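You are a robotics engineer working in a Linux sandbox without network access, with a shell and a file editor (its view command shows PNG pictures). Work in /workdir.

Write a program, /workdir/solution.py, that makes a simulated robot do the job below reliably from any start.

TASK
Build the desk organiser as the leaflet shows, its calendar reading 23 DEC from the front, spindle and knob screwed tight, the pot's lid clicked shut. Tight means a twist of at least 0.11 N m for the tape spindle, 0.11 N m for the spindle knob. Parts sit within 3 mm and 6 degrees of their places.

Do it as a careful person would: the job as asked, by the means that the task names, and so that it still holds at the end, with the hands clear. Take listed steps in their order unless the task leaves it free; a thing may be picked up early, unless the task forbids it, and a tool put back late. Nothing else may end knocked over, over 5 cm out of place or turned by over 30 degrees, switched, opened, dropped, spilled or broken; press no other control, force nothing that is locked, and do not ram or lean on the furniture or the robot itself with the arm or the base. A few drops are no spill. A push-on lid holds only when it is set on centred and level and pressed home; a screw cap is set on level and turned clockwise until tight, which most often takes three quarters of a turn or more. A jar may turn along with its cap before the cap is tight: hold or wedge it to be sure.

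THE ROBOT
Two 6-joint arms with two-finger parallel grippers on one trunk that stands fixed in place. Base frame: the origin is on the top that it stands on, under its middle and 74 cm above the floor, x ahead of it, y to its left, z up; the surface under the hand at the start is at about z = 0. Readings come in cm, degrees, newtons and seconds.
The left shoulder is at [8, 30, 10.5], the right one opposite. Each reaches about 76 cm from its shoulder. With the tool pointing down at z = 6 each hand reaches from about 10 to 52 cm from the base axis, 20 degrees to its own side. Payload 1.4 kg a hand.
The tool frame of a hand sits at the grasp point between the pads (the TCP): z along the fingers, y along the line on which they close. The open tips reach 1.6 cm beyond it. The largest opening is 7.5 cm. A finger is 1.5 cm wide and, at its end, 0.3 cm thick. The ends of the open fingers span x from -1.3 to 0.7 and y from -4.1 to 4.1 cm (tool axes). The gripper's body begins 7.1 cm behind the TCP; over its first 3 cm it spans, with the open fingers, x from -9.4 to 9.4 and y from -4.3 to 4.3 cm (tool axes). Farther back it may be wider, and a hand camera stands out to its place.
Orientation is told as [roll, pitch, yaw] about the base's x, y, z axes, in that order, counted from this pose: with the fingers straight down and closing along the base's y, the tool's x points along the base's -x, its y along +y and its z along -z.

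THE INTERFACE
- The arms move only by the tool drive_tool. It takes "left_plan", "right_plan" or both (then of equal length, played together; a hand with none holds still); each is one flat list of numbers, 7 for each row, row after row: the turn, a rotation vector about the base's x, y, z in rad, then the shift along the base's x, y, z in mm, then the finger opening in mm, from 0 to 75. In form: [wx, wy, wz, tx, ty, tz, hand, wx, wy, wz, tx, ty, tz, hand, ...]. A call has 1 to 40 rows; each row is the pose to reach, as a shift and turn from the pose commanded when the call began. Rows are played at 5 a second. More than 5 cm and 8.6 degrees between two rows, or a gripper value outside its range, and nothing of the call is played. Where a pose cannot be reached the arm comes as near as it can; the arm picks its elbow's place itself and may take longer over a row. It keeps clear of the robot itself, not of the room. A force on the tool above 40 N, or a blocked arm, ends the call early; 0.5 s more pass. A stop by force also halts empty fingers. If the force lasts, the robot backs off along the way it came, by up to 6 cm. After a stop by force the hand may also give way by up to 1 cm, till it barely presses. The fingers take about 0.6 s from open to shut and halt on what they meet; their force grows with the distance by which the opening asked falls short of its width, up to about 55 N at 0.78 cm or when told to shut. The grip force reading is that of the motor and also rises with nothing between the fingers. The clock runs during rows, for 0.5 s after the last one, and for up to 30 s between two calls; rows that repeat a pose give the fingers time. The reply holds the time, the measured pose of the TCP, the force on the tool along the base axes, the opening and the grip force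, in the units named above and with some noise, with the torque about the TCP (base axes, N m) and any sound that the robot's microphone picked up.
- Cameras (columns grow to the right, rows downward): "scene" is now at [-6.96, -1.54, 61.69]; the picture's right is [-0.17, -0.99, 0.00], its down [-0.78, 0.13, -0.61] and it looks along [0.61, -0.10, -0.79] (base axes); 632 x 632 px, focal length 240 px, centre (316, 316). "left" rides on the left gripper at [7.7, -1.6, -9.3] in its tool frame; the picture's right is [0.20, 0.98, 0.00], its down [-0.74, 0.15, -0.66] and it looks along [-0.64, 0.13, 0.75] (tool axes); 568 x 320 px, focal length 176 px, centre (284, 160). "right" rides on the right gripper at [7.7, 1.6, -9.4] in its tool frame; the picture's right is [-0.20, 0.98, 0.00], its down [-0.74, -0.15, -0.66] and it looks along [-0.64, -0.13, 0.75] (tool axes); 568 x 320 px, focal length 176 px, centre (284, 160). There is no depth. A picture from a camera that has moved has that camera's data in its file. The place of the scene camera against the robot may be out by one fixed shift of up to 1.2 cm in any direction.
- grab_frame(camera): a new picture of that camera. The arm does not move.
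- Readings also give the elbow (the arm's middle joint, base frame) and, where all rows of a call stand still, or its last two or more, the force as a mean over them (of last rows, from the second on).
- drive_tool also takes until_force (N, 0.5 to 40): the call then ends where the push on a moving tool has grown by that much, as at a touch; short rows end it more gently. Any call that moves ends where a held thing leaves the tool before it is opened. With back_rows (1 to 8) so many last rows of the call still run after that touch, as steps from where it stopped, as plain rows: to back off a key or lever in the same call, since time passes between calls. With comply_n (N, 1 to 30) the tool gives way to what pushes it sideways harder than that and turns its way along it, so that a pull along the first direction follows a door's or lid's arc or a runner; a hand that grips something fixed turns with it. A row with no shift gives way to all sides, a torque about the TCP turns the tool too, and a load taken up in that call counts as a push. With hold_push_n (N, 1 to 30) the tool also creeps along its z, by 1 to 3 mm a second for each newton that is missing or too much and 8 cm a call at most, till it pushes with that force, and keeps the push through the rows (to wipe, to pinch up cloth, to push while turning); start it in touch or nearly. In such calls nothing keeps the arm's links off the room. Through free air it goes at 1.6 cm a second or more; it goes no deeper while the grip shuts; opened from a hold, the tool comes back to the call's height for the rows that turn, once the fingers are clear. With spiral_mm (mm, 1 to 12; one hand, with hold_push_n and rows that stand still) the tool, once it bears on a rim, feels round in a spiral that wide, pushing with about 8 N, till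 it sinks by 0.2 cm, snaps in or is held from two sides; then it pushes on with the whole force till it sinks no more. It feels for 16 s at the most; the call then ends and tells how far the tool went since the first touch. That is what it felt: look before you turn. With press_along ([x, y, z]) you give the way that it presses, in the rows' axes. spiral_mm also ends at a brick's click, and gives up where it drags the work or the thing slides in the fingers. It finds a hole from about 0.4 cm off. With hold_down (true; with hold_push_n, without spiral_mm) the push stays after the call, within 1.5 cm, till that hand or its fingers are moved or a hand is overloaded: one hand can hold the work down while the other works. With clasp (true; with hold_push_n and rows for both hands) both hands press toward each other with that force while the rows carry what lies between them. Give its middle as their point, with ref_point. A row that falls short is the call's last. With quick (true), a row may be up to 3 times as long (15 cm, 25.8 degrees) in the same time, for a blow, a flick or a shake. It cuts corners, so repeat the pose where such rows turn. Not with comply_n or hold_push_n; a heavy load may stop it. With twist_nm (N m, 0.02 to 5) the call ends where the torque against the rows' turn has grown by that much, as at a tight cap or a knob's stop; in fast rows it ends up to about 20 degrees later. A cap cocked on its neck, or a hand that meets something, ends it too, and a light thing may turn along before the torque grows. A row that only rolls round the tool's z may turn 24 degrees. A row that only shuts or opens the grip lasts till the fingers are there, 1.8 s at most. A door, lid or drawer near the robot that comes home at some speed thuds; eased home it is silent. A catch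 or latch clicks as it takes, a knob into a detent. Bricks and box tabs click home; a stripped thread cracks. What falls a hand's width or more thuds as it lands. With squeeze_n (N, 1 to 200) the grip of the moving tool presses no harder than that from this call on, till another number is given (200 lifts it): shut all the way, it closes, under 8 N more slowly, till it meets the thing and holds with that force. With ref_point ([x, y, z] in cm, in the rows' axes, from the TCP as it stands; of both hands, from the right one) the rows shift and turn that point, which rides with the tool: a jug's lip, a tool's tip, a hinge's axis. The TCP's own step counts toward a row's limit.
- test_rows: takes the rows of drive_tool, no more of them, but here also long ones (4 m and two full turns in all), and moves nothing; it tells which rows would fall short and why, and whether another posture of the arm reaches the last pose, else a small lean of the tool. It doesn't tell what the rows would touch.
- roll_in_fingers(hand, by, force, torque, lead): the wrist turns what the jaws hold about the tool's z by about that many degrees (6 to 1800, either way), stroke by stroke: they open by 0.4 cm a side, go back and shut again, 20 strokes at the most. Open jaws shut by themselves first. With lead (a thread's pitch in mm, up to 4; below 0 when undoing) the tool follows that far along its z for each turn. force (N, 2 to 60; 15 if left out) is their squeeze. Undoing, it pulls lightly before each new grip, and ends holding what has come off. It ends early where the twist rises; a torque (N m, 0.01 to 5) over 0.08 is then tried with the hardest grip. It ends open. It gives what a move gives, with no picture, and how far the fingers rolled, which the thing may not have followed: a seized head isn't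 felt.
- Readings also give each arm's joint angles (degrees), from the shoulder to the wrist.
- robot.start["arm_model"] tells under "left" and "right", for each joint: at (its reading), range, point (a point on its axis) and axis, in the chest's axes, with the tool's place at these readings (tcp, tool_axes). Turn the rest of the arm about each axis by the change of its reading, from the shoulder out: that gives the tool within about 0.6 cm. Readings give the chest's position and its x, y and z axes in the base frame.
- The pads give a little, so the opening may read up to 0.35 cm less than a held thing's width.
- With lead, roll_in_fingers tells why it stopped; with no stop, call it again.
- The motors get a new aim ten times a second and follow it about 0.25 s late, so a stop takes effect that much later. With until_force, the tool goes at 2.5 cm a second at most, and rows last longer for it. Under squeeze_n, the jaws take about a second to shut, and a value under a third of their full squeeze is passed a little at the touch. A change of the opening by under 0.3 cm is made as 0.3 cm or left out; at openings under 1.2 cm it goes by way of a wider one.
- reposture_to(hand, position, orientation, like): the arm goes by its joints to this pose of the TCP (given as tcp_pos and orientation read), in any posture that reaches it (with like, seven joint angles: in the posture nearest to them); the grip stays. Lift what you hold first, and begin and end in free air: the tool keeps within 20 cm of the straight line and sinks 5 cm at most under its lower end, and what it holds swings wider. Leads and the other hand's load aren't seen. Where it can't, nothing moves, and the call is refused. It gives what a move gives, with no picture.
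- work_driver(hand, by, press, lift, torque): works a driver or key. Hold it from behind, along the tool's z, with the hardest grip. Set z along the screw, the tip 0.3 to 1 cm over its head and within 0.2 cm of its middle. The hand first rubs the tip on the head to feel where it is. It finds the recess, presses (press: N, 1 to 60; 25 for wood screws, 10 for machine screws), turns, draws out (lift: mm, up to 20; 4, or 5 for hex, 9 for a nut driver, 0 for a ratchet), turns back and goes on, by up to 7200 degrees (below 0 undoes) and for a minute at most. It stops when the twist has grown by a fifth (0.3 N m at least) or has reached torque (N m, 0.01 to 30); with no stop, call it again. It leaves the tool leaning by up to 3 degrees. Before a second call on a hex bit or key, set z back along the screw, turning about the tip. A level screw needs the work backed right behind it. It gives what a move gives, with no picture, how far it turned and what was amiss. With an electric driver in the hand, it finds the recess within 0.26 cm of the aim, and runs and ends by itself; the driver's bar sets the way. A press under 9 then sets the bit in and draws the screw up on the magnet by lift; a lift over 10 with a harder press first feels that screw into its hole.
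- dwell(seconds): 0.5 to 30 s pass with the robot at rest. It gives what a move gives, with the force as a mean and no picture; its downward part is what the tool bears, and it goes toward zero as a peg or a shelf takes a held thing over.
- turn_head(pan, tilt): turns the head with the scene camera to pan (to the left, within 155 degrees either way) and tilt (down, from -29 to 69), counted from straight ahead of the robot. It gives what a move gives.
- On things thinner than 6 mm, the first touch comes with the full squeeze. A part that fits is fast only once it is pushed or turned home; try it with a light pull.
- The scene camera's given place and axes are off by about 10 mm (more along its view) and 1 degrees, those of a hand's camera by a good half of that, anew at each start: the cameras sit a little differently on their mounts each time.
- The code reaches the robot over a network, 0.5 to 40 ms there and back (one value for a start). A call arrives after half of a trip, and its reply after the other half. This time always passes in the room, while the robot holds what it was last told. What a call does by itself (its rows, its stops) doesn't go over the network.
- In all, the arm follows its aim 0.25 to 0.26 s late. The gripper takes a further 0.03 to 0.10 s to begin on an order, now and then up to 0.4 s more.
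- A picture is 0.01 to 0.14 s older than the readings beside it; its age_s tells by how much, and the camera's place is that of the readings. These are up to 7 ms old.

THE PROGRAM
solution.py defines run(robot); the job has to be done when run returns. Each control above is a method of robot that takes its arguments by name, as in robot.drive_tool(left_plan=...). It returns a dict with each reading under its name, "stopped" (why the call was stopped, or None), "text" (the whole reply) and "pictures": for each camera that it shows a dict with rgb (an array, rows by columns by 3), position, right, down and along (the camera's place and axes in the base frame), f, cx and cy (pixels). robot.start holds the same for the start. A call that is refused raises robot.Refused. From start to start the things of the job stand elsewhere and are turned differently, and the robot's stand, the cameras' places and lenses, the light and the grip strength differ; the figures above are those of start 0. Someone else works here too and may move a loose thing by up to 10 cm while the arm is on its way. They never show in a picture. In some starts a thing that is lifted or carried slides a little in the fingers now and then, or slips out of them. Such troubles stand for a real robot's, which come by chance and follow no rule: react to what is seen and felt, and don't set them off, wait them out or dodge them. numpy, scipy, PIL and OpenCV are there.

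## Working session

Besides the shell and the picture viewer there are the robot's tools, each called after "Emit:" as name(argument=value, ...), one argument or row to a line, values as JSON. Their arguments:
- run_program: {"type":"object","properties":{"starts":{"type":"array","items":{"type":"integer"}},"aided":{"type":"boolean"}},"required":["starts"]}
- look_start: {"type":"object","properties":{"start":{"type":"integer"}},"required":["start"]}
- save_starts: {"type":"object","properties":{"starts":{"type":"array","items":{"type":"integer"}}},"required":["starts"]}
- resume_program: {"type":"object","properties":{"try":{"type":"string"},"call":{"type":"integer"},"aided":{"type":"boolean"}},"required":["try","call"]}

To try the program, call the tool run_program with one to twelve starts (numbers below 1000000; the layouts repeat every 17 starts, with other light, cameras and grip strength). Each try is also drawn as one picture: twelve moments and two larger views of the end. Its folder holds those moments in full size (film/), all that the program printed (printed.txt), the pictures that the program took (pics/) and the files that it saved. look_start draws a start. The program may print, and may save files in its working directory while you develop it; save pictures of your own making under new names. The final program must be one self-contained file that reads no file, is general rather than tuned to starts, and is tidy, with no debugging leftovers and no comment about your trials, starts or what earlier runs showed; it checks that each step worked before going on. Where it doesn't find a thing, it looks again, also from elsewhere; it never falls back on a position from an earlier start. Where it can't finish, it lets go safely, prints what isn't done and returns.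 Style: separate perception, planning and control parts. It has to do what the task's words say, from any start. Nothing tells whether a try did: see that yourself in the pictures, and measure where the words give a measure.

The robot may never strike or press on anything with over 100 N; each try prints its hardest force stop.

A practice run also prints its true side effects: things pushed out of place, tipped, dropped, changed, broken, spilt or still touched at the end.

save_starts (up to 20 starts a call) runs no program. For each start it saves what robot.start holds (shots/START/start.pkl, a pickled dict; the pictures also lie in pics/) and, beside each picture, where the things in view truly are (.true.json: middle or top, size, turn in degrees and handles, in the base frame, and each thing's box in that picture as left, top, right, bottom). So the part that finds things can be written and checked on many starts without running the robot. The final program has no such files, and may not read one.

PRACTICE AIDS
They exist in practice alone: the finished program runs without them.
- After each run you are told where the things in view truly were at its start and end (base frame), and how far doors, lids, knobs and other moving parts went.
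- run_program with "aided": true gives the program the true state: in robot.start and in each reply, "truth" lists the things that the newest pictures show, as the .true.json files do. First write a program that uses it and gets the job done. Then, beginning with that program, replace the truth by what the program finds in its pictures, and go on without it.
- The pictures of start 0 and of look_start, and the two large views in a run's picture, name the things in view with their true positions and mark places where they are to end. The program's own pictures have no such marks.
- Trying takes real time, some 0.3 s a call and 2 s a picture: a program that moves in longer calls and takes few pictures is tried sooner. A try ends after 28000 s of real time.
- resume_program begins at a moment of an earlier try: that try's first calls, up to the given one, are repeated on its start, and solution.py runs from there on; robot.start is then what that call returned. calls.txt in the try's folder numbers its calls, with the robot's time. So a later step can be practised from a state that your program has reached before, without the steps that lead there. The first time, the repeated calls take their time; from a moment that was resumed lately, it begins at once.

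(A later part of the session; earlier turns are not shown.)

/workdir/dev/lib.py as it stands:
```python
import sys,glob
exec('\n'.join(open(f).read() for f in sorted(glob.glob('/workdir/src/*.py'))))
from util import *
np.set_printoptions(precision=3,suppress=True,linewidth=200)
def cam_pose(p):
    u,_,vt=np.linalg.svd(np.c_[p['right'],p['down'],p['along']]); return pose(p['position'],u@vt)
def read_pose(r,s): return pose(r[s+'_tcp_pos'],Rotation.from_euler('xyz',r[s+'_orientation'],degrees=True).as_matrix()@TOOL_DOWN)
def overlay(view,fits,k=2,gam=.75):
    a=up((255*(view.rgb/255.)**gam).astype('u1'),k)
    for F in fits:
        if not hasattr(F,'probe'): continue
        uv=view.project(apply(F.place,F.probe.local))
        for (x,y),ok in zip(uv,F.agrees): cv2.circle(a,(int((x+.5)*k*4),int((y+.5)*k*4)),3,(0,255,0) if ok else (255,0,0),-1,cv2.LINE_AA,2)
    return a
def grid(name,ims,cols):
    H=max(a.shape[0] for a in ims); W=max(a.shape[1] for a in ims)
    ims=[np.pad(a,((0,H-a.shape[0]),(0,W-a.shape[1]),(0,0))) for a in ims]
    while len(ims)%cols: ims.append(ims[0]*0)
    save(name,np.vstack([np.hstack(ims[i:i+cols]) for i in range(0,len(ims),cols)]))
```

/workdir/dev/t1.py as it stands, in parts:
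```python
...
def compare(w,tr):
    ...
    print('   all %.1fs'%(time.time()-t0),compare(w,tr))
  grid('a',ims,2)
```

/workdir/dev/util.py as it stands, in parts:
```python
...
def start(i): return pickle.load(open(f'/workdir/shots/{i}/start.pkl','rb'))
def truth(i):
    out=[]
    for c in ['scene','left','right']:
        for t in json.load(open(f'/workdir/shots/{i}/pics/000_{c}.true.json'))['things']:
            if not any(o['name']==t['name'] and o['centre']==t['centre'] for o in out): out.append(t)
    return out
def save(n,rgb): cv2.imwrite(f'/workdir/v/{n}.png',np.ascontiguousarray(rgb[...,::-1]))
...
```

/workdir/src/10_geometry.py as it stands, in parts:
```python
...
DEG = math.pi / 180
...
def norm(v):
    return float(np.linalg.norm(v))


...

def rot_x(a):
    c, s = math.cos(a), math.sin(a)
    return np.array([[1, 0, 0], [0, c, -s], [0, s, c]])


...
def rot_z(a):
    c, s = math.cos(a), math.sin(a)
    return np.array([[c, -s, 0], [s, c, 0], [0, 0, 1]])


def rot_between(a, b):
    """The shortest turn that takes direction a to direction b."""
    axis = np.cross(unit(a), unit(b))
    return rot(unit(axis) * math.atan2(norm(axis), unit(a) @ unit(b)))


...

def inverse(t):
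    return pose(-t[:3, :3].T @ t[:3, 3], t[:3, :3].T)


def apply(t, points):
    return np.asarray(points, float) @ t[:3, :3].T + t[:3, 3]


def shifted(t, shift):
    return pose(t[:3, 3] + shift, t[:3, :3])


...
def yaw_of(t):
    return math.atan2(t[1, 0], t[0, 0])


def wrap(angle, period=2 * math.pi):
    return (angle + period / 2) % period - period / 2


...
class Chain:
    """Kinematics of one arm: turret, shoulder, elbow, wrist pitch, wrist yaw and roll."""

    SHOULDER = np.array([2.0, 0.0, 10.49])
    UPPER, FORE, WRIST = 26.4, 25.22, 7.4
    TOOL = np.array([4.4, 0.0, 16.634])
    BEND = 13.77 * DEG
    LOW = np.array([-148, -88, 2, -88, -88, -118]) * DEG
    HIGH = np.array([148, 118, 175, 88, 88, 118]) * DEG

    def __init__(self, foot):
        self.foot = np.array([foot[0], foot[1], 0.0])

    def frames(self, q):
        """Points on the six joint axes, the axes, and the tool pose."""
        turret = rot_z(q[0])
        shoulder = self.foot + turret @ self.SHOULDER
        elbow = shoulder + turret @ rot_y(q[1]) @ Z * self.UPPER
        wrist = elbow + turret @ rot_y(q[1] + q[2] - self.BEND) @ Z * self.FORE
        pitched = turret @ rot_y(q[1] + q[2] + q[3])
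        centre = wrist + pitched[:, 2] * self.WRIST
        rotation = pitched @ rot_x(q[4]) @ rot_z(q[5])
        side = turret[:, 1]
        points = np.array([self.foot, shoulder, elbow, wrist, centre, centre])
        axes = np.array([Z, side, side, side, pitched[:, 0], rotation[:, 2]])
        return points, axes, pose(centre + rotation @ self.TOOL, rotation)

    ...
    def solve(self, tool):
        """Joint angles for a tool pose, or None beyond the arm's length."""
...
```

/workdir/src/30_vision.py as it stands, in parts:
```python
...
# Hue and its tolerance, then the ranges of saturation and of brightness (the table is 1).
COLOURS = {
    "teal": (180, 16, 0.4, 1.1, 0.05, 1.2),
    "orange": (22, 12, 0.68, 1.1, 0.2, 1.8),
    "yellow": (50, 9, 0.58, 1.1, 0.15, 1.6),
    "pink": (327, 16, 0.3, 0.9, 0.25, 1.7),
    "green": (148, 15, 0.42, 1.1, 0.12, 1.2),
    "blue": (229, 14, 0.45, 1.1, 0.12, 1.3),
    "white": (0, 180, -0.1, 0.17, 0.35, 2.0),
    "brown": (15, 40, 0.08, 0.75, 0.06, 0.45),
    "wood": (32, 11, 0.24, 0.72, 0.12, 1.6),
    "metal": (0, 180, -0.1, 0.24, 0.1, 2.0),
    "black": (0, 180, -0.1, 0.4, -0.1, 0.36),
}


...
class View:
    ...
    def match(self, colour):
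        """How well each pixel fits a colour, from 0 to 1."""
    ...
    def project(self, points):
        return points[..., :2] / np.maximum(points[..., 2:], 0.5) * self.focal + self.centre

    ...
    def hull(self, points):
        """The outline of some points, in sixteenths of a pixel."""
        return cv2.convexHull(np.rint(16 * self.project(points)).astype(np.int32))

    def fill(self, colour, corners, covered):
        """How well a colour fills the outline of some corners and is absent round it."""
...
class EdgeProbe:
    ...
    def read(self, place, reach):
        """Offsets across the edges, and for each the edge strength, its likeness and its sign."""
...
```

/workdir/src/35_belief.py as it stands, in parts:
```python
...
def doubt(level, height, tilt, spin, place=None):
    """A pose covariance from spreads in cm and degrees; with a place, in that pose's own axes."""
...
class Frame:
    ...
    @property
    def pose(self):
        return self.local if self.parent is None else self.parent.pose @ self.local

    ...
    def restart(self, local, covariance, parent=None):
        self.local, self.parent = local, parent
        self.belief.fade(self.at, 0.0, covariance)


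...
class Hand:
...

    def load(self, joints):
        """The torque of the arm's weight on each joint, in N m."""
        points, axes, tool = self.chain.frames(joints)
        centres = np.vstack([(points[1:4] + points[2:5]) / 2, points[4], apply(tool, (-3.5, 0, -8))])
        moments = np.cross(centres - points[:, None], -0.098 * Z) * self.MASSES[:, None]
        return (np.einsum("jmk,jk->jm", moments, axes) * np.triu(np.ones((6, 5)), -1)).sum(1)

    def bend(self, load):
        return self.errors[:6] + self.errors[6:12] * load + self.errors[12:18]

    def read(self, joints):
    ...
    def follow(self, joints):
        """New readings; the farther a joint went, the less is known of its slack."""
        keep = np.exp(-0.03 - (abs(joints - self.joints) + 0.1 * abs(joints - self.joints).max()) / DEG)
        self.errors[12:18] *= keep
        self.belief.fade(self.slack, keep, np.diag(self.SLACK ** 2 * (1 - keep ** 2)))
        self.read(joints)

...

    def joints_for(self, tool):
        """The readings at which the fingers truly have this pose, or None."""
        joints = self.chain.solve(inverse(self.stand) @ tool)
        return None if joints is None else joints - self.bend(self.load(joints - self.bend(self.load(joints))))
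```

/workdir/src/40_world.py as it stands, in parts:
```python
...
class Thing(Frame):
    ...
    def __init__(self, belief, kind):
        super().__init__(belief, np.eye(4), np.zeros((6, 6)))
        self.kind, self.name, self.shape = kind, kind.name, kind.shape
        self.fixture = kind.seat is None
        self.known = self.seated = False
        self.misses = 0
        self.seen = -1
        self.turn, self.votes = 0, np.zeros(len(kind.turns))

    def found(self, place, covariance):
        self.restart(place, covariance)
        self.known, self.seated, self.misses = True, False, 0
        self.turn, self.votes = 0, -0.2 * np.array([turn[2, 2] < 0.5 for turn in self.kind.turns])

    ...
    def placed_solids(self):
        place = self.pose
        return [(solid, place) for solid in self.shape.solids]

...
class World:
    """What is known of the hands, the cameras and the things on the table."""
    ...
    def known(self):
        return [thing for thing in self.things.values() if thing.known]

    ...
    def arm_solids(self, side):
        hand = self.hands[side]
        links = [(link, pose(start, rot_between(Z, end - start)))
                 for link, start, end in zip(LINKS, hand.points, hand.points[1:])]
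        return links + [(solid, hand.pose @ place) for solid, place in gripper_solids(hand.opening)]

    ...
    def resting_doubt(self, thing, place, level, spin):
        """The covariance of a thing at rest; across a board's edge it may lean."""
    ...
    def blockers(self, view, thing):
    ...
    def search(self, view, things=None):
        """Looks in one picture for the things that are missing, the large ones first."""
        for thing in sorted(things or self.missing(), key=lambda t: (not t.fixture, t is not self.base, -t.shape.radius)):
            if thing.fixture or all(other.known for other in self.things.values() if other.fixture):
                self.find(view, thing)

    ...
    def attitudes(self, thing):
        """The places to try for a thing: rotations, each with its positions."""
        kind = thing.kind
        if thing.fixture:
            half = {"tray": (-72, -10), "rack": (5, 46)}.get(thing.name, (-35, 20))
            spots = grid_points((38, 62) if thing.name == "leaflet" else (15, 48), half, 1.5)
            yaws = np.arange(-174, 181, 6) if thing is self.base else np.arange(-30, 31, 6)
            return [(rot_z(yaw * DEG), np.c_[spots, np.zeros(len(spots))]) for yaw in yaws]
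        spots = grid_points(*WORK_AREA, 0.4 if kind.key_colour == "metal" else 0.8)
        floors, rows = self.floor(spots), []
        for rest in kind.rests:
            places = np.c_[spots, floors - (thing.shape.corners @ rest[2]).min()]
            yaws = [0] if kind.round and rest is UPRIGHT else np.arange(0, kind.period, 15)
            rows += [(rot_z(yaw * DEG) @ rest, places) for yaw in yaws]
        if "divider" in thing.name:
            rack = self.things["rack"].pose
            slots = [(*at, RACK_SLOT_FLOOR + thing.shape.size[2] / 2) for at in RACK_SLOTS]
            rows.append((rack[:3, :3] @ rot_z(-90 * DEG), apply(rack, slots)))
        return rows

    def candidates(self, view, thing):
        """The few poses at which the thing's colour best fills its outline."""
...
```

View /workdir/start0/pics/000_scene.png

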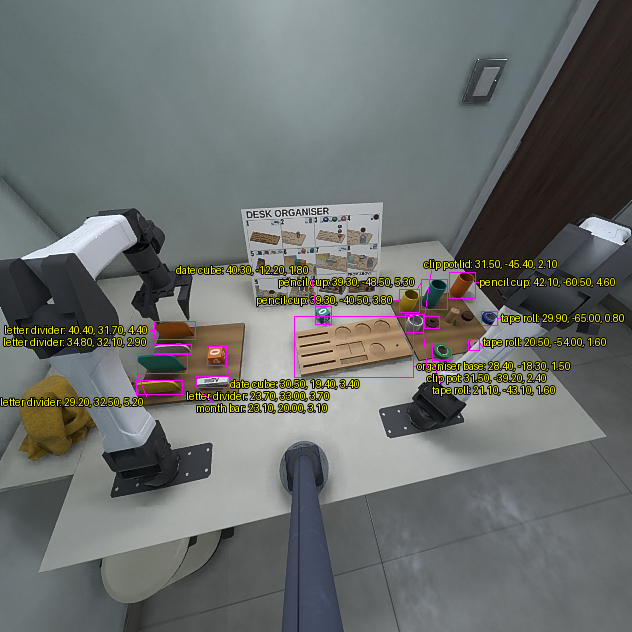

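```bash
cd /workdir/dev; cat > c1.py <<'E'
from t1 import *
import collections
ST=collections.defaultdict(list)
def true_place(t,w,G):
    return apply(inverse(G),t['centre'])
for i in map(int,sys.argv[1:]):
    st=start(i); w=World(st); log=pickle.load(open(f'../runs/005_start{i}/log.pkl','rb')); tr=truth(i)
    for e in log:
        if e['pic'] is not None and e['tag']=='park': w.see(e['side'],e['pic'])
    sc=[e['scene'] for e in log if 'scene' in e][0]
    v=w.see('scene',sc); w.search(v,[t for t in w.things.values() if t.fixture])
    rack=w.things['rack'].pose
    for n,at in zip(['yellow','teal','white','orange'],RACK_SLOTS):
        t=w.things[n+' divider']; P=rack@pose((*at,RACK_SLOT_FLOOR+t.shape.size[2]/2),rot_z(-90*DEG)); t.found(P,doubt(.3,.2,1,2,P))
    w.search(v)
    for e in log:
        for s in SIDES: w.hands[s].follow(w.hands[s].chain.solve(read_pose(e['r'],s)))
        if e['tag']=='s': v=w.see(e['side'],e['pic']); w.search(v)
    print(i,compare(w,tr))
    def gather(v):
        back=inverse(w.cameras[v.camera].pose)
        for t in w.known():
            if t.seen!=w.looks or t.name=='leaflet': continue
            m=np.zeros(v.rgb.shape[:2],'u1')
            for s,p in t.placed_solids()[:1]: cv2.fillConvexPoly(m,v.hull(apply(back@p,s.corners)),1,shift=4)
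            o=np.zeros_like(m); d=norm(apply(back,t.pose[:3,3]))
            sol=w.arm_solids('left')+w.arm_solids('right')
            for u in w.known():
                if u is not t and not u.fixture and (t.fixture or norm(apply(back,u.pose[:3,3]))<d): sol+=u.placed_solids()
            for s,p in sol:
                c=apply(back@p,s.corners)
                if (c[:,2]>1).mean()>.6: cv2.fillConvexPoly(o,v.hull(c),1,shift=4)
            m=cv2.erode(m&(1-o),np.ones((3,3),'u1'))>0
            if m.sum()>20:
                x=v.hsv[m]; ST[t.name,v.camera=='scene'].append(x[np.random.randint(0,len(x),200)])
    for e in log:
        for s in SIDES: w.hands[s].follow(w.hands[s].chain.solve(read_pose(e['r'],s)))
        if 'scene' in e: gather(w.see('scene',e['scene']))
        if e['tag']=='s': gather(w.see(e['side'],e['pic']))
pickle.dump(dict(ST),open('col%s.pkl'%sys.argv[1],'wb'))
E
export OMP_NUM_THREADS=1; (python3 c1.py 1 3 4 5 & python3 c1.py 7 9 13 16; wait); cat > c2.py <<'E'
from lib import *
import collections
S=collections.defaultdict(list)
for f in('col1.pkl','col7.pkl'):
    for k,v in pickle.load(open(f,'rb')).items(): S[k]+=v
for k in sorted(S):
    x=np.vstack(S[k]); kind=[p for p in FIXTURES+PARTS if p.name==k[0]][0]; h0=COLOURS[kind.shape.colour][0]
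    q=[5,20,50,80,95]
    print('%-15s %d n%3d'%(k[0],k[1],len(S[k])),'h',(np.percentile(wrap(x[:,0]-h0,360),q)+h0).round(),'s',np.percentile(x[:,1],q).round(2),'v',np.percentile(x[:,2],q).round(2))
E
python3 c2.py
```

```text
7 spindle:26.9[ 27.8 -24.3   3. ] knob:MISSING orange cube:illegible month bar:illegible lid:MISSING orange cup:15.7[ 15.8 -38.3   4.4]
9 teal cube:illegible orange cube:illegible
13 spindle:MISSING teal cube:illegible orange cube:illegible
16 
1 orange cube:illegible
3 teal cube:illegible orange cube:illegible
4 orange cube:illegible pot:23.0[ 28.1 -64.8   0.9] orange cup:1.5[ 42.  -52.3   3.4]
5 spindle:MISSING orange cube:illegible orange cup:1.0[ 39.8 -55.    3.6]
base            0 n 48 h [28. 30. 31. 32. 33.] s [0.28 0.32 0.37 0.42 0.5 ] v [0.43 0.65 0.93 1.   1.15]
base            1 n  8 h [27. 28. 30. 31. 32.] s [0.27 0.3  0.34 0.39 0.46] v [0.44 0.87 1.02 1.09 1.16]
blue roll       0 n 21 h [231. 232. 234. 247. 389.] s [0.05 0.17 0.54 0.69 0.74] v [0.27 0.38 0.58 0.84 1.04]
blue roll       1 n  4 h [232. 233. 235. 240. 319.] s [0.11 0.27 0.44 0.65 0.77] v [0.26 0.38 0.6  0.77 0.89]
green roll      0 n 22 h [ 29. 102. 145. 151. 153.] s [0.06 0.19 0.44 0.63 0.7 ] v [0.21 0.31 0.47 0.63 0.84]
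green roll      1 n  4 h [ 33.  81. 137. 146. 148.] s [0.18 0.24 0.38 0.56 0.72] v [0.22 0.3  0.55 0.72 0.78]
knob            0 n 19 h [12. 16. 20. 23. 29.] s [0.16 0.3  0.39 0.47 0.68] v [0.15 0.23 0.34 0.4  0.47]
knob            1 n  3 h [16. 17. 19. 22. 24.] s [0.35 0.4  0.46 0.65 0.81] v [0.13 0.17 0.33 0.4  0.43]
lid             0 n  9 h [-11.   6.  15.  19.  23.] s [0.1  0.16 0.29 0.4  0.47] v [0.21 0.32 0.42 0.6  0.67]
lid             1 n  7 h [15. 16. 19. 21. 24.] s [0.34 0.36 0.41 0.46 0.54] v [0.18 0.3  0.35 0.43 0.48]
month bar       0 n 27 h [-145. -142. -137.  -32.   32.] s [0.02 0.04 0.07 0.08 0.11] v [0.41 0.64 0.97 1.11 1.23]
month bar       1 n  8 h [-145. -140. -136.  -86.   31.] s [0.02 0.03 0.05 0.07 0.09] v [0.36 0.58 0.98 1.25 1.31]
orange cube     0 n 29 h [14. 21. 24. 25. 28.] s [0.1  0.36 0.66 0.77 0.88] v [0.35 0.46 1.01 1.14 1.23]
orange cube     1 n  8 h [20. 22. 24. 25. 27.] s [0.25 0.4  0.65 0.77 0.9 ] v [0.45 0.55 1.04 1.2  1.35]
orange cup      0 n 22 h [20. 22. 23. 24. 25.] s [0.6  0.73 0.81 0.88 0.96] v [0.33 0.48 0.64 0.76 0.86]
orange cup      1 n  4 h [15. 20. 23. 24. 25.] s [0.68 0.79 0.85 0.94 0.99] v [0.33 0.45 0.62 0.77 0.88]
orange divider  0 n 31 h [22. 23. 24. 26. 28.] s [0.52 0.75 0.84 0.88 0.91] v [0.26 0.38 0.49 0.55 0.9 ]
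orange divider  1 n  8 h [23. 24. 25. 25. 28.] s [0.55 0.76 0.87 0.89 0.91] v [0.31 0.4  0.53 0.57 0.86]
pink roll       0 n 26 h [327. 329. 334. 345. 387.] s [0.09 0.23 0.41 0.5  0.56] v [0.3  0.43 0.67 0.93 1.01]
pink roll       1 n  2 h [331. 332. 335. 343. 369.] s [0.19 0.3  0.39 0.51 0.62] v [0.31 0.45 0.68 0.94 1.  ]
pot             0 n 16 h [-155. -147. -135.   25.   37.] s [0.02 0.03 0.07 0.1  0.14] v [0.33 0.41 0.54 0.75 1.03]
pot             1 n  7 h [-156. -146. -122.   30.   36.] s [0.02 0.04 0.07 0.1  0.17] v [0.34 0.42 0.53 0.74 0.96]
rack            0 n 40 h [24. 27. 30. 32. 34.] s [0.22 0.28 0.36 0.45 0.48] v [0.29 0.42 0.65 0.75 0.83]
rack            1 n  8 h [27. 29. 30. 32. 33.] s [0.32 0.37 0.42 0.45 0.48] v [0.29 0.52 0.68 0.77 0.83]
spindle         0 n  3 h [28. 29. 30. 31. 32.] s [0.28 0.36 0.49 0.53 0.57] v [0.33 0.4  0.51 0.78 0.96]
spindle         1 n  1 h [29. 30. 30. 31. 32.] s [0.31 0.39 0.51 0.55 0.59] v [0.34 0.44 0.59 0.84 0.95]
teal cube       0 n 34 h [147. 172. 182. 187. 195.] s [0.07 0.17 0.46 0.63 0.71] v [0.23 0.32 0.55 0.83 1.11]
teal cube       1 n  8 h [165. 176. 184. 187. 191.] s [0.14 0.23 0.44 0.63 0.71] v [0.25 0.36 0.68 0.91 1.25]
teal cup        0 n 25 h [176. 180. 182. 185. 187.] s [0.4  0.56 0.66 0.74 0.94] v [0.16 0.27 0.37 0.5  0.75]
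teal cup        1 n  6 h [173. 179. 182. 185. 186.] s [0.42 0.59 0.67 0.72 0.95] v [0.19 0.27 0.4  0.64 0.77]
teal divider    0 n 28 h [110. 163. 175. 185. 187.] s [0.22 0.34 0.56 0.66 0.7 ] v [0.21 0.29 0.38 0.54 0.68]
teal divider    1 n  8 h [ 74. 161. 169. 173. 183.] s [0.31 0.53 0.63 0.66 0.71] v [0.19 0.25 0.33 0.35 0.63]
tray            0 n 46 h [26. 29. 30. 32. 33.] s [0.26 0.36 0.43 0.47 0.5 ] v [0.38 0.52 0.64 0.75 0.88]
tray            1 n  8 h [29. 30. 30. 31. 32.] s [0.38 0.44 0.47 0.49 0.51] v [0.41 0.54 0.63 0.71 0.76]
white divider   0 n 31 h [-166. -150. -127.   69.  158.] s [0.02 0.04 0.07 0.11 0.29] v [0.25 0.35 0.55 0.95 1.1 ]
white divider   1 n  8 h [-162. -131.   63.  139.  165.] s [0.02 0.03 0.05 0.11 0.34] v [0.32 0.36 0.42 0.65 1.1 ]
yellow cup      0 n 22 h [42. 44. 46. 47. 49.] s [0.54 0.72 0.83 0.93 0.99] v [0.29 0.41 0.61 0.79 0.94]
yellow cup      1 n  8 h [41. 43. 45. 46. 47.] s [0.57 0.71 0.83 0.94 0.99] v [0.31 0.41 0.61 0.79 0.91]
yellow divider  0 n 24 h [41. 45. 47. 49. 51.] s [0.53 0.67 0.77 0.86 0.92] v [0.25 0.37 0.52 0.75 1.01]
yellow divider  1 n  8 h [40. 46. 47. 48. 49.] s [0.61 0.73 0.82 0.85 0.89] v [0.27 0.42 0.55 0.65 1.06]
```

```bash
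cd /workdir; python3 - <<'E'
import re
p='src/30_vision.py'; s=open(p).read()
a=s.index('COLOURS = {'); b=s.index('}\n',a)+2
s=s[:a]+'''COLOURS = {
    "teal": (180, 17, 0.33, 1.1, 0.05, 1.4),
    "orange": (23, 10, 0.6, 1.1, 0.2, 1.8),
    "yellow": (47, 10, 0.55, 1.1, 0.15, 1.6),
    "pink": (333, 17, 0.25, 0.8, 0.2, 1.7),
    "green": (144, 16, 0.33, 1.1, 0.12, 1.2),
    "blue": (234, 15, 0.35, 1.1, 0.12, 1.3),
    "white": (0, 180, -0.1, 0.17, 0.3, 2.0),
    "brown": (10, 16, 0.1, 0.66, 0.08, 0.66),
    "wood": (32, 7, 0.22, 0.64, 0.2, 1.6),
    "metal": (0, 180, -0.1, 0.24, 0.1, 2.0),
    "black": (0, 180, -0.1, 0.4, -0.1, 0.36),
}
'''+s[b:]
open(p,'w').write(s)
p='src/40_world.py'; s=open(p).read()
s=s.replace('''        for rest in kind.rests:
            places''','''        for rest in kind.rests if thing.strayed or "divider" not in thing.name else ():
            places''')
s=s.replace("self.known = self.seated = False\n        self.misses = 0\n        self.seen","self.known = self.seated = self.strayed = False\n        self.misses = 0\n        self.seen")
open(p,'w').write(s)
E
cd dev; sed -i "s/grid('a',ims,2)/grid('a'+sys.argv[1],ims,2)/" t1.py; export OMP_NUM_THREADS=1; (python3 t1.py 1 3 4 5 & python3 t1.py 7 9 13 16; wait)
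```

```text
7 scene 5.2s spindle:MISSING pink roll:MISSING green roll:MISSING blue roll:MISSING knob:MISSING teal cube:illegible orange cube:illegible month bar:illegible orange cup:MISSING
   all 13.9s spindle:MISSING blue roll:MISSING knob:MISSING orange cube:illegible month bar:illegible orange cup:15.7[ 15.6 -38.4   4.3]
9 scene 1.6s leaflet:MISSING spindle:MISSING pink roll:MISSING green roll:MISSING blue roll:MISSING knob:MISSING teal divider:MISSING orange divider:MISSING yellow divider:MISSING white divider:MISSING teal cube:MISSING orange cube:MISSING month bar:MISSING pot:MISSING lid:MISSING teal cup:MISSING orange cup:MISSING yellow cup:MISSING
   all 10.3s orange cube:illegible
13 scene 5.7s spindle:MISSING pink roll:MISSING orange divider:MISSING teal cube:illegible orange cube:MISSING month bar:illegible yellow cup:95.3[25.4 44.8  2.4]
   all 9.5s teal cube:illegible orange cube:illegible yellow cup:95.3[25.6 44.9  2.4]
16 scene 5.5s spindle:MISSING pink roll:MISSING blue roll:MISSING orange divider:MISSING teal cube:illegible orange cube:MISSING month bar:illegible orange cup:MISSING
   all 9.3s orange cube:illegible
1 scene 5.3s spindle:MISSING knob:MISSING orange divider:MISSING teal cube:illegible orange cube:MISSING month bar:illegible orange cup:MISSING
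   all 8.5s orange cube:illegible
3 scene 5.5s spindle:MISSING pink roll:MISSING knob:MISSING orange divider:MISSING teal cube:illegible orange cube:MISSING month bar:illegible orange cup:MISSING
   all 9.7s teal cube:illegible orange cube:illegible
4 scene 5.4s spindle:MISSING pink roll:MISSING green roll:MISSING blue roll:MISSING teal divider:MISSING orange divider:MISSING teal cube:illegible orange cube:MISSING month bar:illegible teal cup:MISSING orange cup:1.4[ 42.1 -51.6   3.5]
   all 13.9s orange cube:illegible orange cup:1.5[ 42.1 -51.4   3.4]
5 scene 5.4s spindle:MISSING pink roll:MISSING green roll:MISSING knob:MISSING orange divider:MISSING teal cube:illegible orange cube:MISSING month bar:illegible teal cup:MISSING
   all 12.9s orange cube:illegible
```

View /workdir/v/a7.png

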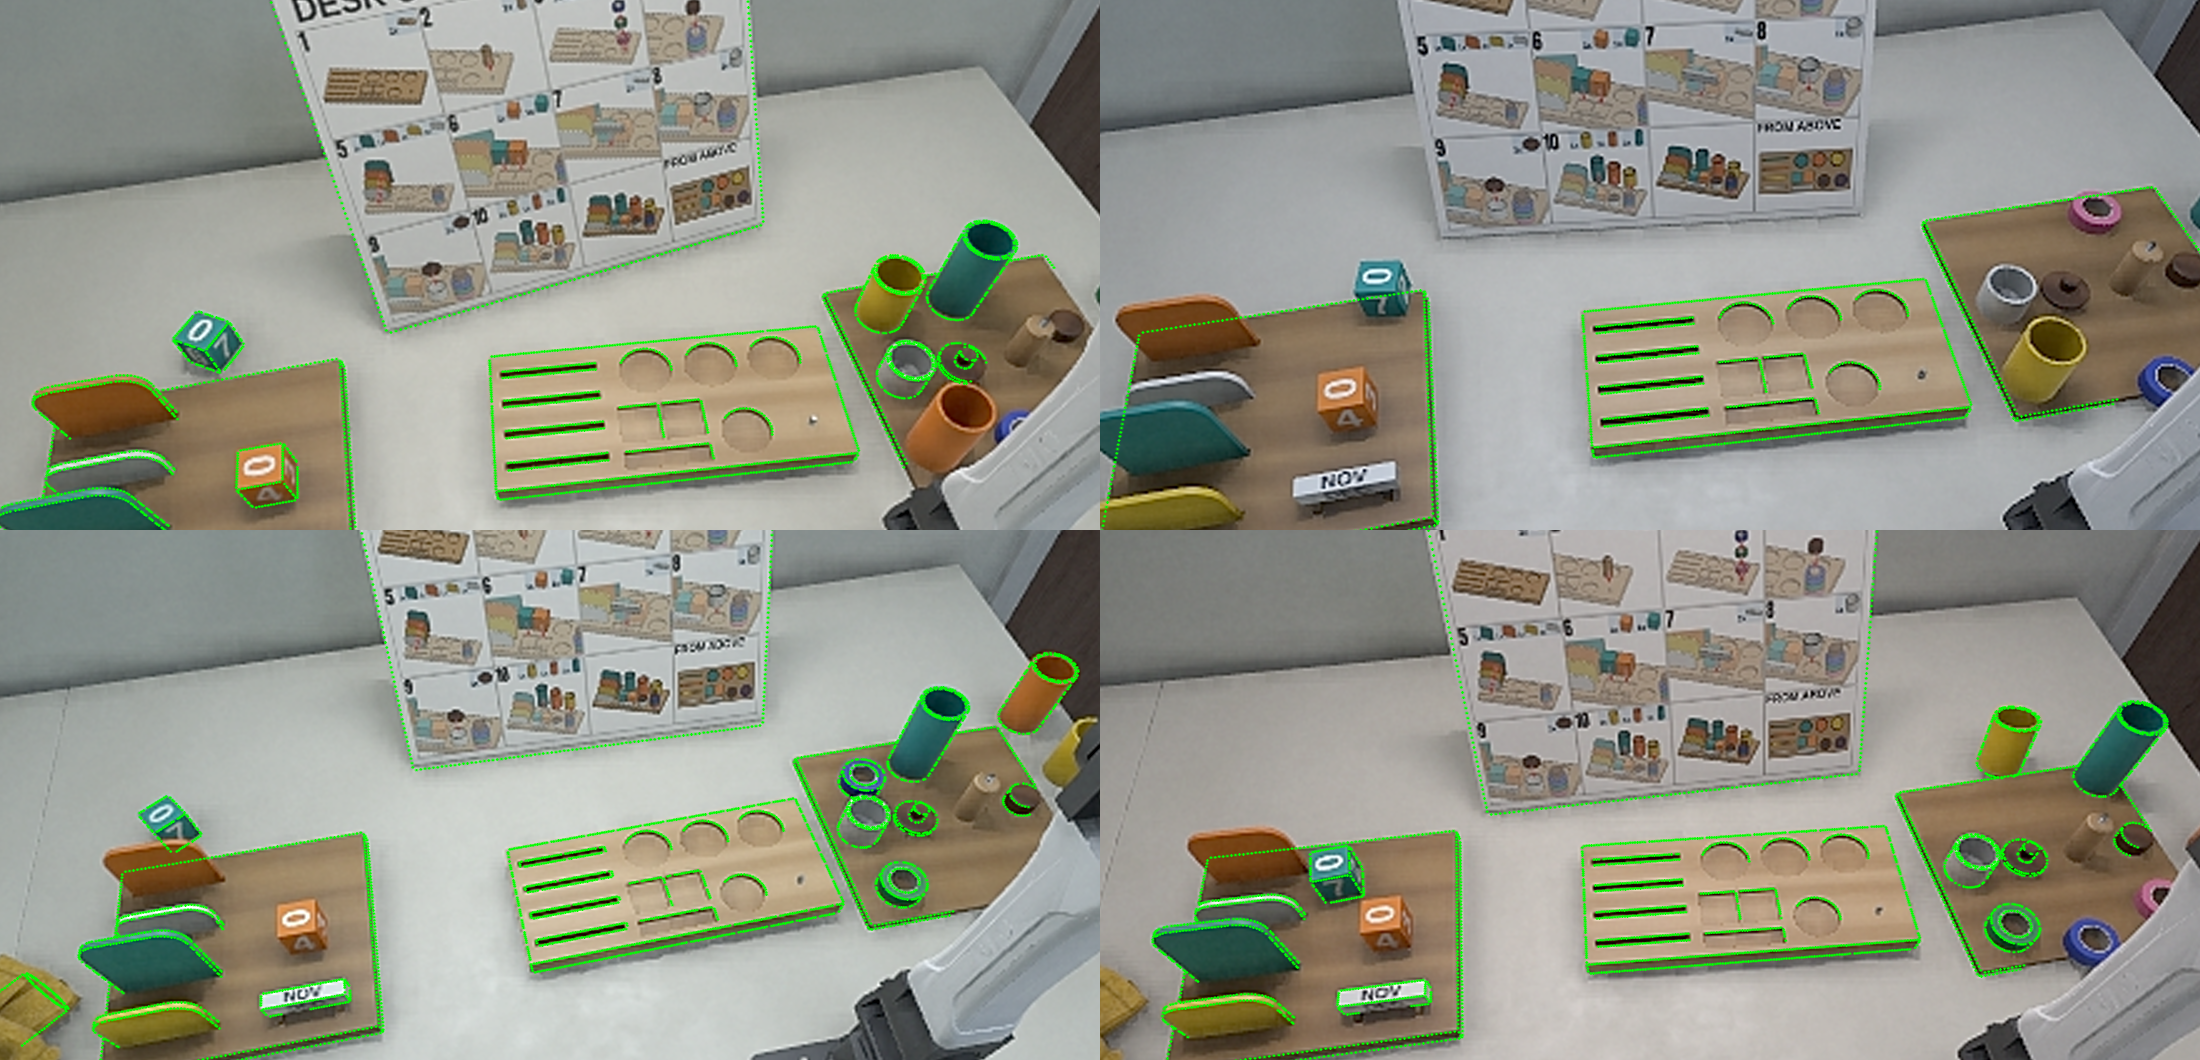

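```bash
cd /workdir/dev; cat > t2.py <<'E'
from t1 import *
def dbg(w,view,name):
    thing=w.things[name]; places,covered=w.candidates(view,thing); bl=w.blockers(view,thing); fits=[]
    for place in places:
        cov=w.resting_doubt(thing,place,1.2 if thing.fixture else .6,4 if thing.fixture else 9); thing.restart(place,cov)
        f=w.fit(view,thing,thing.shape,bl); fill=view.fill(thing.kind.key_colour,apply(f.place,thing.kind.key_corners),covered)
        print('  ',name,place[:3,3].round(1),'yaw',round(yaw_of(place)/DEG),'q %.2f share %.2f len %d fill %.2f sur %.1f'%(f.quality,f.share,f.length,fill,f.surprise)); fits.append(f)
    return fits,covered
if __name__=='__main__':
    i=int(sys.argv[1]); st=start(i); w=World(st); log=pickle.load(open(f'../runs/005_start{i}/log.pkl','rb'))
    for e in log:
        if e['pic'] is not None and e['tag']=='park': w.see(e['side'],e['pic'])
    v=w.see('scene',[e['scene'] for e in log if 'scene' in e][0]); w.search(v); F=[]
    for n in sys.argv[2:]:
        f,cov=dbg(w,v,n); F+=f[:2]
    a=overlay(v,F,3); m=up((255*v.match(w.things[n].kind.key_colour)*(1-.5*cov)).astype('u1'),3)
    c=(v.project(apply(inverse(w.cameras['scene'].pose),[35,-12,0]))*3).astype(int); s=np.s_[max(c[1]-400,0):c[1]+220,max(c[0]-650,0):c[0]+600]
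    save('b',np.vstack([a[s],np.dstack([m[s]]*3)]))
E
export OMP_NUM_THREADS=1; python3 t2.py 9 leaflet; python3 t2.py 16 spindle 'blue roll' 'orange cube' 'orange divider'
```

```text
   leaflet [ 45.5 -11.    0. ] yaw -6 q 0.94 share 1.00 len 812 fill 0.55 sur 9.3
   leaflet [48.5 -8.   0. ] yaw -18 q 0.99 share 1.00 len 826 fill 0.58 sur 15.9
   leaflet [ 48.5 -11.    0. ] yaw 6 q 0.92 share 1.00 len 814 fill 0.55 sur 11.7
   leaflet [45.5 -8.   0. ] yaw -12 q 0.92 share 1.00 len 817 fill 0.56 sur 12.7
   leaflet [47.  -6.5  0. ] yaw -24 q 0.43 share 1.00 len 822 fill 0.57 sur 2.6
   spindle [14.8 36.4  1.3] yaw 45 q 0.00 share 0.00 len 0 fill 0.66 sur 0.0
   spindle [42.4 38.   1.3] yaw -135 q 0.38 share 0.88 len 47 fill 0.52 sur 0.0
   spindle [16.  37.2  1.3] yaw 15 q 0.00 share 0.00 len 0 fill 0.65 sur 0.0
   spindle [ 40.  -57.6   2.1] yaw -60 q 0.07 share 0.34 len 15 fill 0.58 sur 0.0
   spindle [20.4 44.8  1.3] yaw 30 q 0.00 share 0.00 len 0 fill 0.64 sur 0.0
   orange cube [38.4 34.4  3.4] yaw 0 q 0.55 share 0.86 len 84 fill 0.68 sur 0.3
   orange cube [38.4 31.2  3.4] yaw 0 q 0.54 share 0.84 len 81 fill 0.64 sur 0.9
   orange cube [38.4 35.2  3.4] yaw 30 q 0.60 share 0.86 len 67 fill 0.63 sur 0.4
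   orange cube [38.4 34.4  3.4] yaw 75 q 0.62 share 0.95 len 96 fill 0.62 sur 0.5
   orange cube [38.4 31.2  3.4] yaw 60 q 0.62 share 0.79 len 74 fill 0.63 sur 0.9
   orange divider [37.5 32.1  4.4] yaw -89 q 0.58 share 0.73 len 114 fill 0.90 sur 0.5
```

View /workdir/v/b.png

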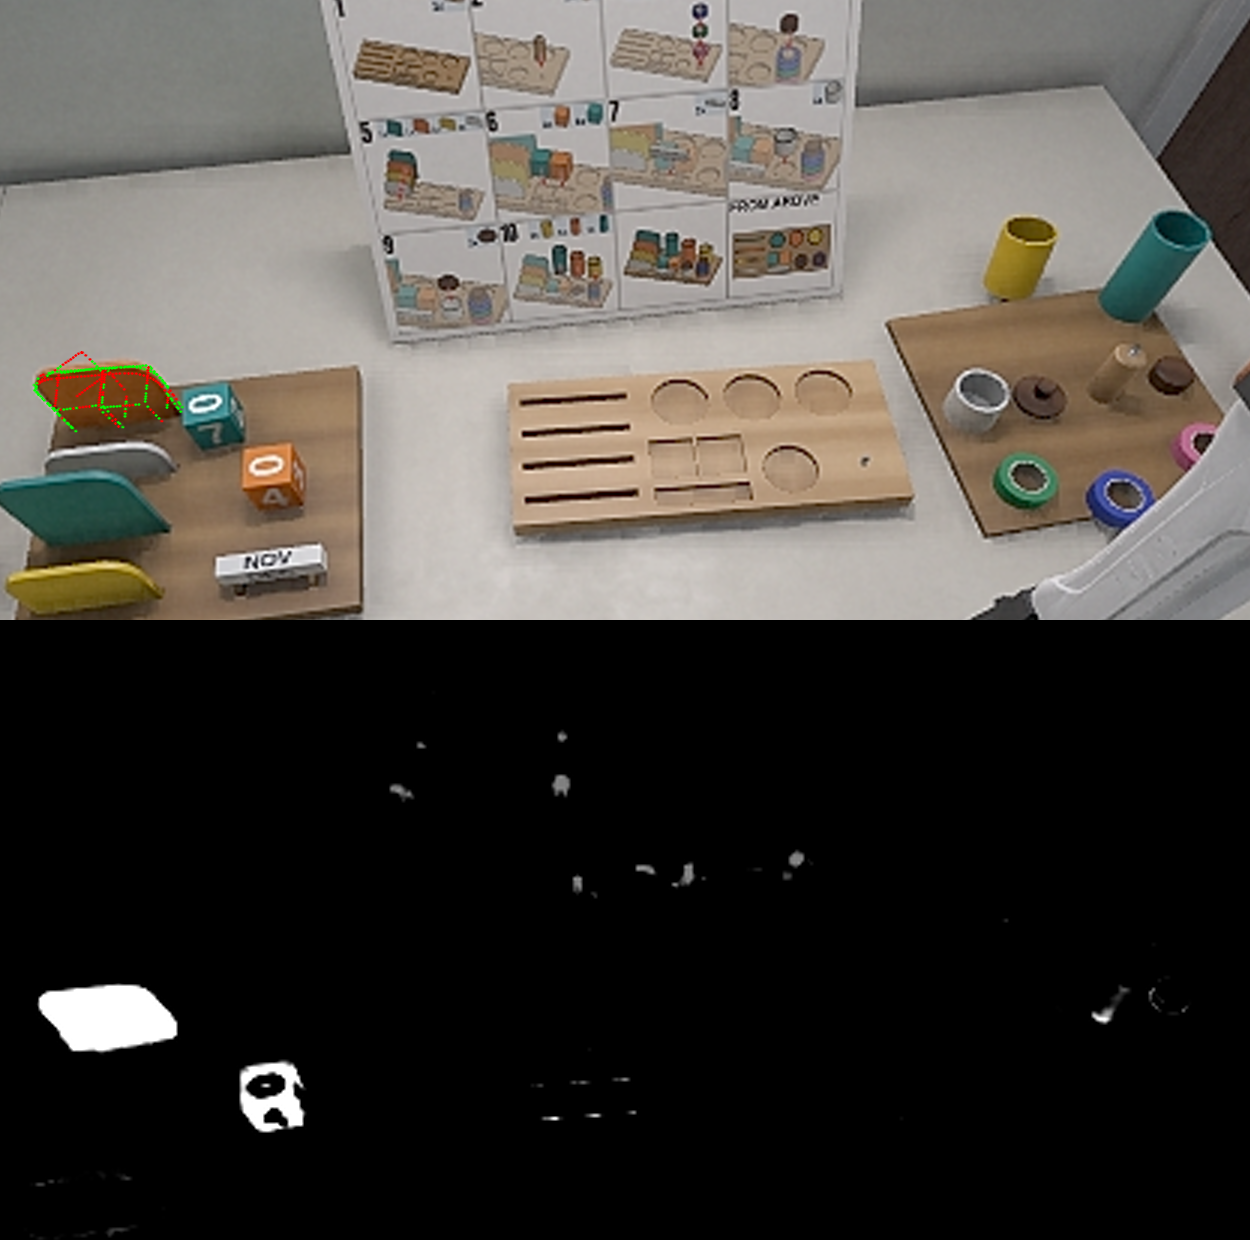

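```bash
cd /workdir/dev; cat > d1.py <<'E'
from lib import *
rows=[]
for f in glob.glob('../runs/00[345]*/log.pkl'):
    try: log=pickle.load(open(f,'rb'))
    except Exception as e: print(f,e); continue
    last={}
    for e in log:
        if not isinstance(e,dict) or 'cmd' not in e: continue
        s=e['side']; ch=Chain((6,30 if s=='left' else -30)); qc=ch.solve(e['cmd']); qr=ch.solve(read_pose(e['r'],s))
        if s in last and e['tag']!='up': rows.append(np.r_[(qc-last[s])/DEG,(qc-qr)/DEG,s=='left',int(f.split('start')[1].split('/')[0])])
        last[s]=qc
R=np.array(rows); print(len(R))
for j in range(6):
    for sg in(1,-1):
        m=R[:,j]*sg>2; print(j+1,sg,m.sum(),np.percentile(R[m,6+j],[5,25,50,75,95]).round(2))
for st in (1,3,4,5):
  for s in (0,1):
    m=(R[:,13]==st)&(R[:,12]==s); print(st,s,[(round(np.median(R[m&(R[:,j]>2),6+j]),2),round(np.median(R[m&(R[:,j]<-2),6+j]),2)) for j in range(4)])
e=log[-1]; print(e['r']['text']); print({k:v for k,v in e['r'].items() if k!='text'})
E
python3 d1.py 2>&1 | grep -v Warn | sed 's/np.float64//g'
```

```text
269
1 1 83 [-0.08  0.05  0.14  0.27  0.43]
1 -1 67 [-0.55 -0.28 -0.15 -0.06  0.13]
2 1 82 [-0.12  0.05  0.28  0.4   0.63]
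2 -1 73 [-0.59 -0.39 -0.22 -0.11  0.11]
3 1 77 [-0.35 -0.07  0.12  0.29  0.59]
3 -1 75 [-1.06 -0.53 -0.27 -0.02  0.53]
4 1 60 [-0.28  0.01  0.19  0.38  0.66]
4 -1 58 [-0.51 -0.23 -0.1   0.1   0.33]
5 1 48 [0.02 0.11 0.21 0.26 0.36]
5 -1 38 [-0.44 -0.35 -0.22 -0.15 -0.09]
6 1 76 [-0.14  0.08  0.23  0.39  0.58]
6 -1 59 [-0.58 -0.33 -0.23 -0.06  0.04]
1 0 [((0.22), (0.01)), ((0.09), (-0.67)), ((0.09), (-0.36)), ((0.38), (0.41))]
1 1 [((0.19), (-0.18)), ((-0.08), (-0.2)), ((0.03), (-0.08)), ((0.34), (0.12))]
3 0 [((0.29), (-0.32)), ((0.24), (-0.24)), ((0.21), (-0.37)), ((0.2), (-0.32))]
3 1 [((0.11), (-0.24)), ((0.33), (-0.25)), ((0.28), (-0.45)), ((0.15), (-0.43))]
4 0 [((-0.12), (-0.26)), ((0.28), (-0.31)), ((0.19), (-0.3)), ((0.12), (-0.34))]
4 1 [((0.19), (-0.02)), ((0.55), (-0.23)), ((0.13), (-0.73)), ((0.2), (-0.17))]
5 0 [((0.17), (-0.09)), ((0.31), (-0.32)), ((0.17), (-0.16)), ((-0.05), (0.05))]
5 1 [((0.24), (-0.07)), ((0.28), (0.05)), ((-0.07), (-0.2)), ((0.31), (-0.16))]
clock: 34.4
left_tcp_pos: [25.92, 8.13, 16.07]
left_orientation: [-0.2, -3.6, -45.1]
left_wrist_force: [-1.3, 1.7, -1.3]
left_torque: [0.0, 0.03, -0.03]
left_opening: 7.51
left_gripper_force: 0.1
left_joint angles: [47.3, 12.1, 0.0, 82.6, 81.7, 90.0, 2.3]
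left_elbow: [11.09, 24.5, 36.3]
right_tcp_pos: [5.99, -56.12, 16.9]
right_orientation: [-0.1, -7.8, -89.6]
right_wrist_force: [0.2, -1.6, 0.4]
right_torque: [0.01, -0.02, 0.02]
right_opening: 7.51
right_gripper_force: 0.0
right_joint angles: [-89.9, 0.9, 0.0, 92.9, 78.5, 90.1, -0.3]
right_elbow: [6.0, -32.41, 36.9]
left joints allow a turn about the tool's z of: [120.0, -120.0]
chest position: [-0.0, -0.0, 10.51]
chest axes: [[1.0, 0.0, 0.0], [0.0, 1.0, 0.0], [0.0, 0.0, 1.0]]
head pan, tilt: [-8.7, 61.0]
{'stopped': None, 'clock': 34.4, 'left_tcp_pos': [25.92, 8.13, 16.07], 'left_orientation': [-0.2, -3.6, -45.1], 'left_wrist_force': [-1.3, 1.7, -1.3], 'left_torque': [0.0, 0.03, -0.03], 'left_opening': 7.51, 'left_gripper_force': 0.1, 'left_joint angles': [47.3, 12.1, 0.0, 82.6, 81.7, 90.0, 2.3], 'left_elbow': [11.09, 24.5, 36.3], 'right_tcp_pos': [5.99, -56.12, 16.9], 'right_orientation': [-0.1, -7.8, -89.6], 'right_wrist_force': [0.2, -1.6, 0.4], 'right_torque': [0.01, -0.02, 0.02], 'right_opening': 7.51, 'right_gripper_force': 0.0, 'right_joint angles': [-89.9, 0.9, 0.0, 92.9, 78.5, 90.1, -0.3], 'right_elbow': [6.0, -32.41, 36.9], "left joints allow a turn about the tool's z of": [120.0, -120.0], 'chest position': [-0.0, -0.0, 10.51], 'chest axes': [[1.0, 0.0, 0.0], [0.0, 1.0, 0.0], [0.0, 0.0, 1.0]], 'head pan, tilt': [-8.7, 61.0]}
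```

```bash
cd /workdir; python3 - <<'E'
p='src/10_geometry.py'; s=open(p).read()
a=s.index('def rot_x(a):'); b=s.index('def rot_between')
s=s[:a]+'''def rot_about(axis, angle):
    i, j = (axis + 1) % 3, (axis + 2) % 3
    r = np.zeros(np.shape(angle) + (3, 3))
    r[..., axis, axis] = 1
    r[..., i, i] = r[..., j, j] = np.cos(angle)
    r[..., j, i] = np.sin(angle)
    r[..., i, j] = -r[..., j, i]
    return r


rot_x, rot_y, rot_z = (functools.partial(rot_about, axis) for axis in range(3))


'''+s[b:]
a=s.index('def pose('); b=s.index('def inverse')
s=s[:a]+'''def pose(position=(0, 0, 0), rotation=np.eye(3)):
    t = np.zeros(np.broadcast_shapes(np.shape(position)[:-1], rotation.shape[:-2]) + (4, 4))
    t[..., :3, :3], t[..., :3, 3], t[..., 3, 3] = rotation, position, 1
    return t


'''+s[b:]
s=s.replace('''def shifted(t, shift):
    return pose(t[:3, 3] + shift, t[:3, :3])
''','''def apply_each(poses, points):
    return points @ poses[:, :3, :3].swapaxes(1, 2) + poses[:, None, :3, 3]


def shifted(t, shift):
    return pose(t[..., :3, 3] + shift, t[..., :3, :3])
''')
a=s.index('    def frames(self, q):')
s=s[:a]+'''    def frames(self, joints):
        """Points on the six joint axes, the axes, and the tool pose."""
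        q = np.moveaxis(joints, -1, 0)
        turret = rot_z(q[0])
        shoulder = self.foot + turret @ self.SHOULDER
        elbow = shoulder + turret @ rot_y(q[1]) @ Z * self.UPPER
        wrist = elbow + turret @ rot_y(q[1] + q[2] - self.BEND) @ Z * self.FORE
        pitched = turret @ rot_y(q[1] + q[2] + q[3])
        centre = wrist + pitched @ Z * self.WRIST
        rotation = pitched @ rot_x(q[4]) @ rot_z(q[5])
        side = turret @ Y
        points = np.stack([self.foot + 0 * side, shoulder, elbow, wrist, centre, centre], -2)
        axes = np.stack([turret @ Z, side, side, side, pitched @ X, rotation @ Z], -2)
        return points, axes, pose(centre + rotation @ self.TOOL, rotation)

    def forward(self, joints):
        return self.frames(joints)[2]

    def solve(self, tool):
        """Joint angles for a tool pose; beyond its length the arm is stretched."""
        x, y, z = np.moveaxis(tool[..., :3, 3] - tool[..., :3, :3] @ self.TOOL - self.foot, -1, 0)
        turret = np.arctan2(y, x)
        r = rot_z(-turret) @ tool[..., :3, :3]
        pitch = np.arctan2(r[..., 0, 2], r[..., 2, 2]) % (2 * math.pi)
        out = np.hypot(x, y) - self.SHOULDER[0] - self.WRIST * np.sin(pitch)
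        up = z - self.SHOULDER[2] - self.WRIST * np.cos(pitch)
        cosine = (out ** 2 + up ** 2 - self.UPPER ** 2 - self.FORE ** 2) / (2 * self.UPPER * self.FORE)
        bend = np.arccos(np.clip(cosine, -1, 1))
        shoulder = np.arctan2(out, up) - np.arctan2(self.FORE * np.sin(bend), self.UPPER + self.FORE * np.cos(bend))
        elbow = bend + self.BEND
        return np.stack([turret, shoulder, elbow, pitch - shoulder - elbow,
                         -np.arcsin(np.clip(r[..., 1, 2], -1, 1)), np.arctan2(r[..., 1, 0], r[..., 1, 1])], -1)

    def margin(self, joints):
        """How far the nearest joint is from its end; below zero when out of reach."""
        return np.minimum(joints - self.LOW, self.HIGH - joints).min(-1)
'''
s=s.replace("LOW = np.array([-148, -88, 2, -88, -88, -118]) * DEG\n    HIGH = np.array([148, 118, 175, 88, 88, 118]) * DEG",
"LOW = np.array([-120, -60, 32, -87, -70, -117]) * DEG\n    HIGH = np.array([120, 100, 160, 87.5, 70, 117]) * DEG")
open(p,'w').write(s)

p='src/35_belief.py'; s=open(p).read()
a=s.index('    def load(self, joints):'); b=s.index('    def bend(')
s=s[:a]+'''    def load(self, joints):
        """The torque of the arm's weight on each joint, in N m."""
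        points, axes, tool = self.chain.frames(joints)
        ends = np.stack([points[..., 4, :], tool[..., :3, :] @ (-3.5, 0, -8, 1)], -2)
        centres = np.concatenate([(points[..., 1:4, :] + points[..., 2:5, :]) / 2, ends], -2)
        carried = np.triu(np.ones((6, 5)), -1) * self.MASSES
        levers = carried @ centres - carried.sum(1, keepdims=True) * points
        return (np.cross(levers, -0.098 * Z) * axes).sum(-1)

'''+s[b:]
a=s.index('    def joints_for(')
s=s[:a]+'''    def joints_for(self, tool):
        """The readings at which the fingers truly have this pose."""
        joints = self.chain.solve(inverse(self.stand) @ tool)
        return joints - self.bend(self.load(joints - self.errors[:6]))

    def frames_at(self, joints):
        """Where the joints and the fingers truly are at these readings."""
        points, _, tool = self.chain.frames(joints + self.bend(self.load(joints)))
        return apply(self.stand, points), self.stand @ tool
'''
open(p,'w').write(s)
E
python3 - <<'E'
import pickle
s=pickle.load(open('/workdir/shots/0/start.pkl','rb')); print(s['arm_model']['right']['range'], s['arm_model']['right']['at']); print([k for k in s])
E
ls runs/004_start0/film | head -20
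```

```text
[[-148.0, 173.0], [-88.0, 118.0], [0.0, 0.0], [2.0, 175.0], [-88.0, 88.0], [2.0, 178.0], [-118.0, 118.0]] [-62.2, 21.22, 0.0, 81.22, 76.7, 90.38, -62.03]
['stopped', 'text', 'clock', 'left_tcp_pos', 'left_orientation', 'left_wrist_force', 'left_torque', 'left_opening', 'left_gripper_force', 'left_joint angles', 'left_elbow', 'right_tcp_pos', 'right_orientation', 'right_wrist_force', 'right_torque', 'right_opening', 'right_gripper_force', 'right_joint angles', 'right_elbow', 'chest position', 'chest axes', 'head pan, tilt', 'pictures', 'arm_model']
00_0s.png
01_6s.png
02_13s.png
03_14s.png
04_17s.png
05_20s.png
06_29s.png
07_29s.png
08_31s.png
09_37s.png
10_49s.png
11_52s.png
```

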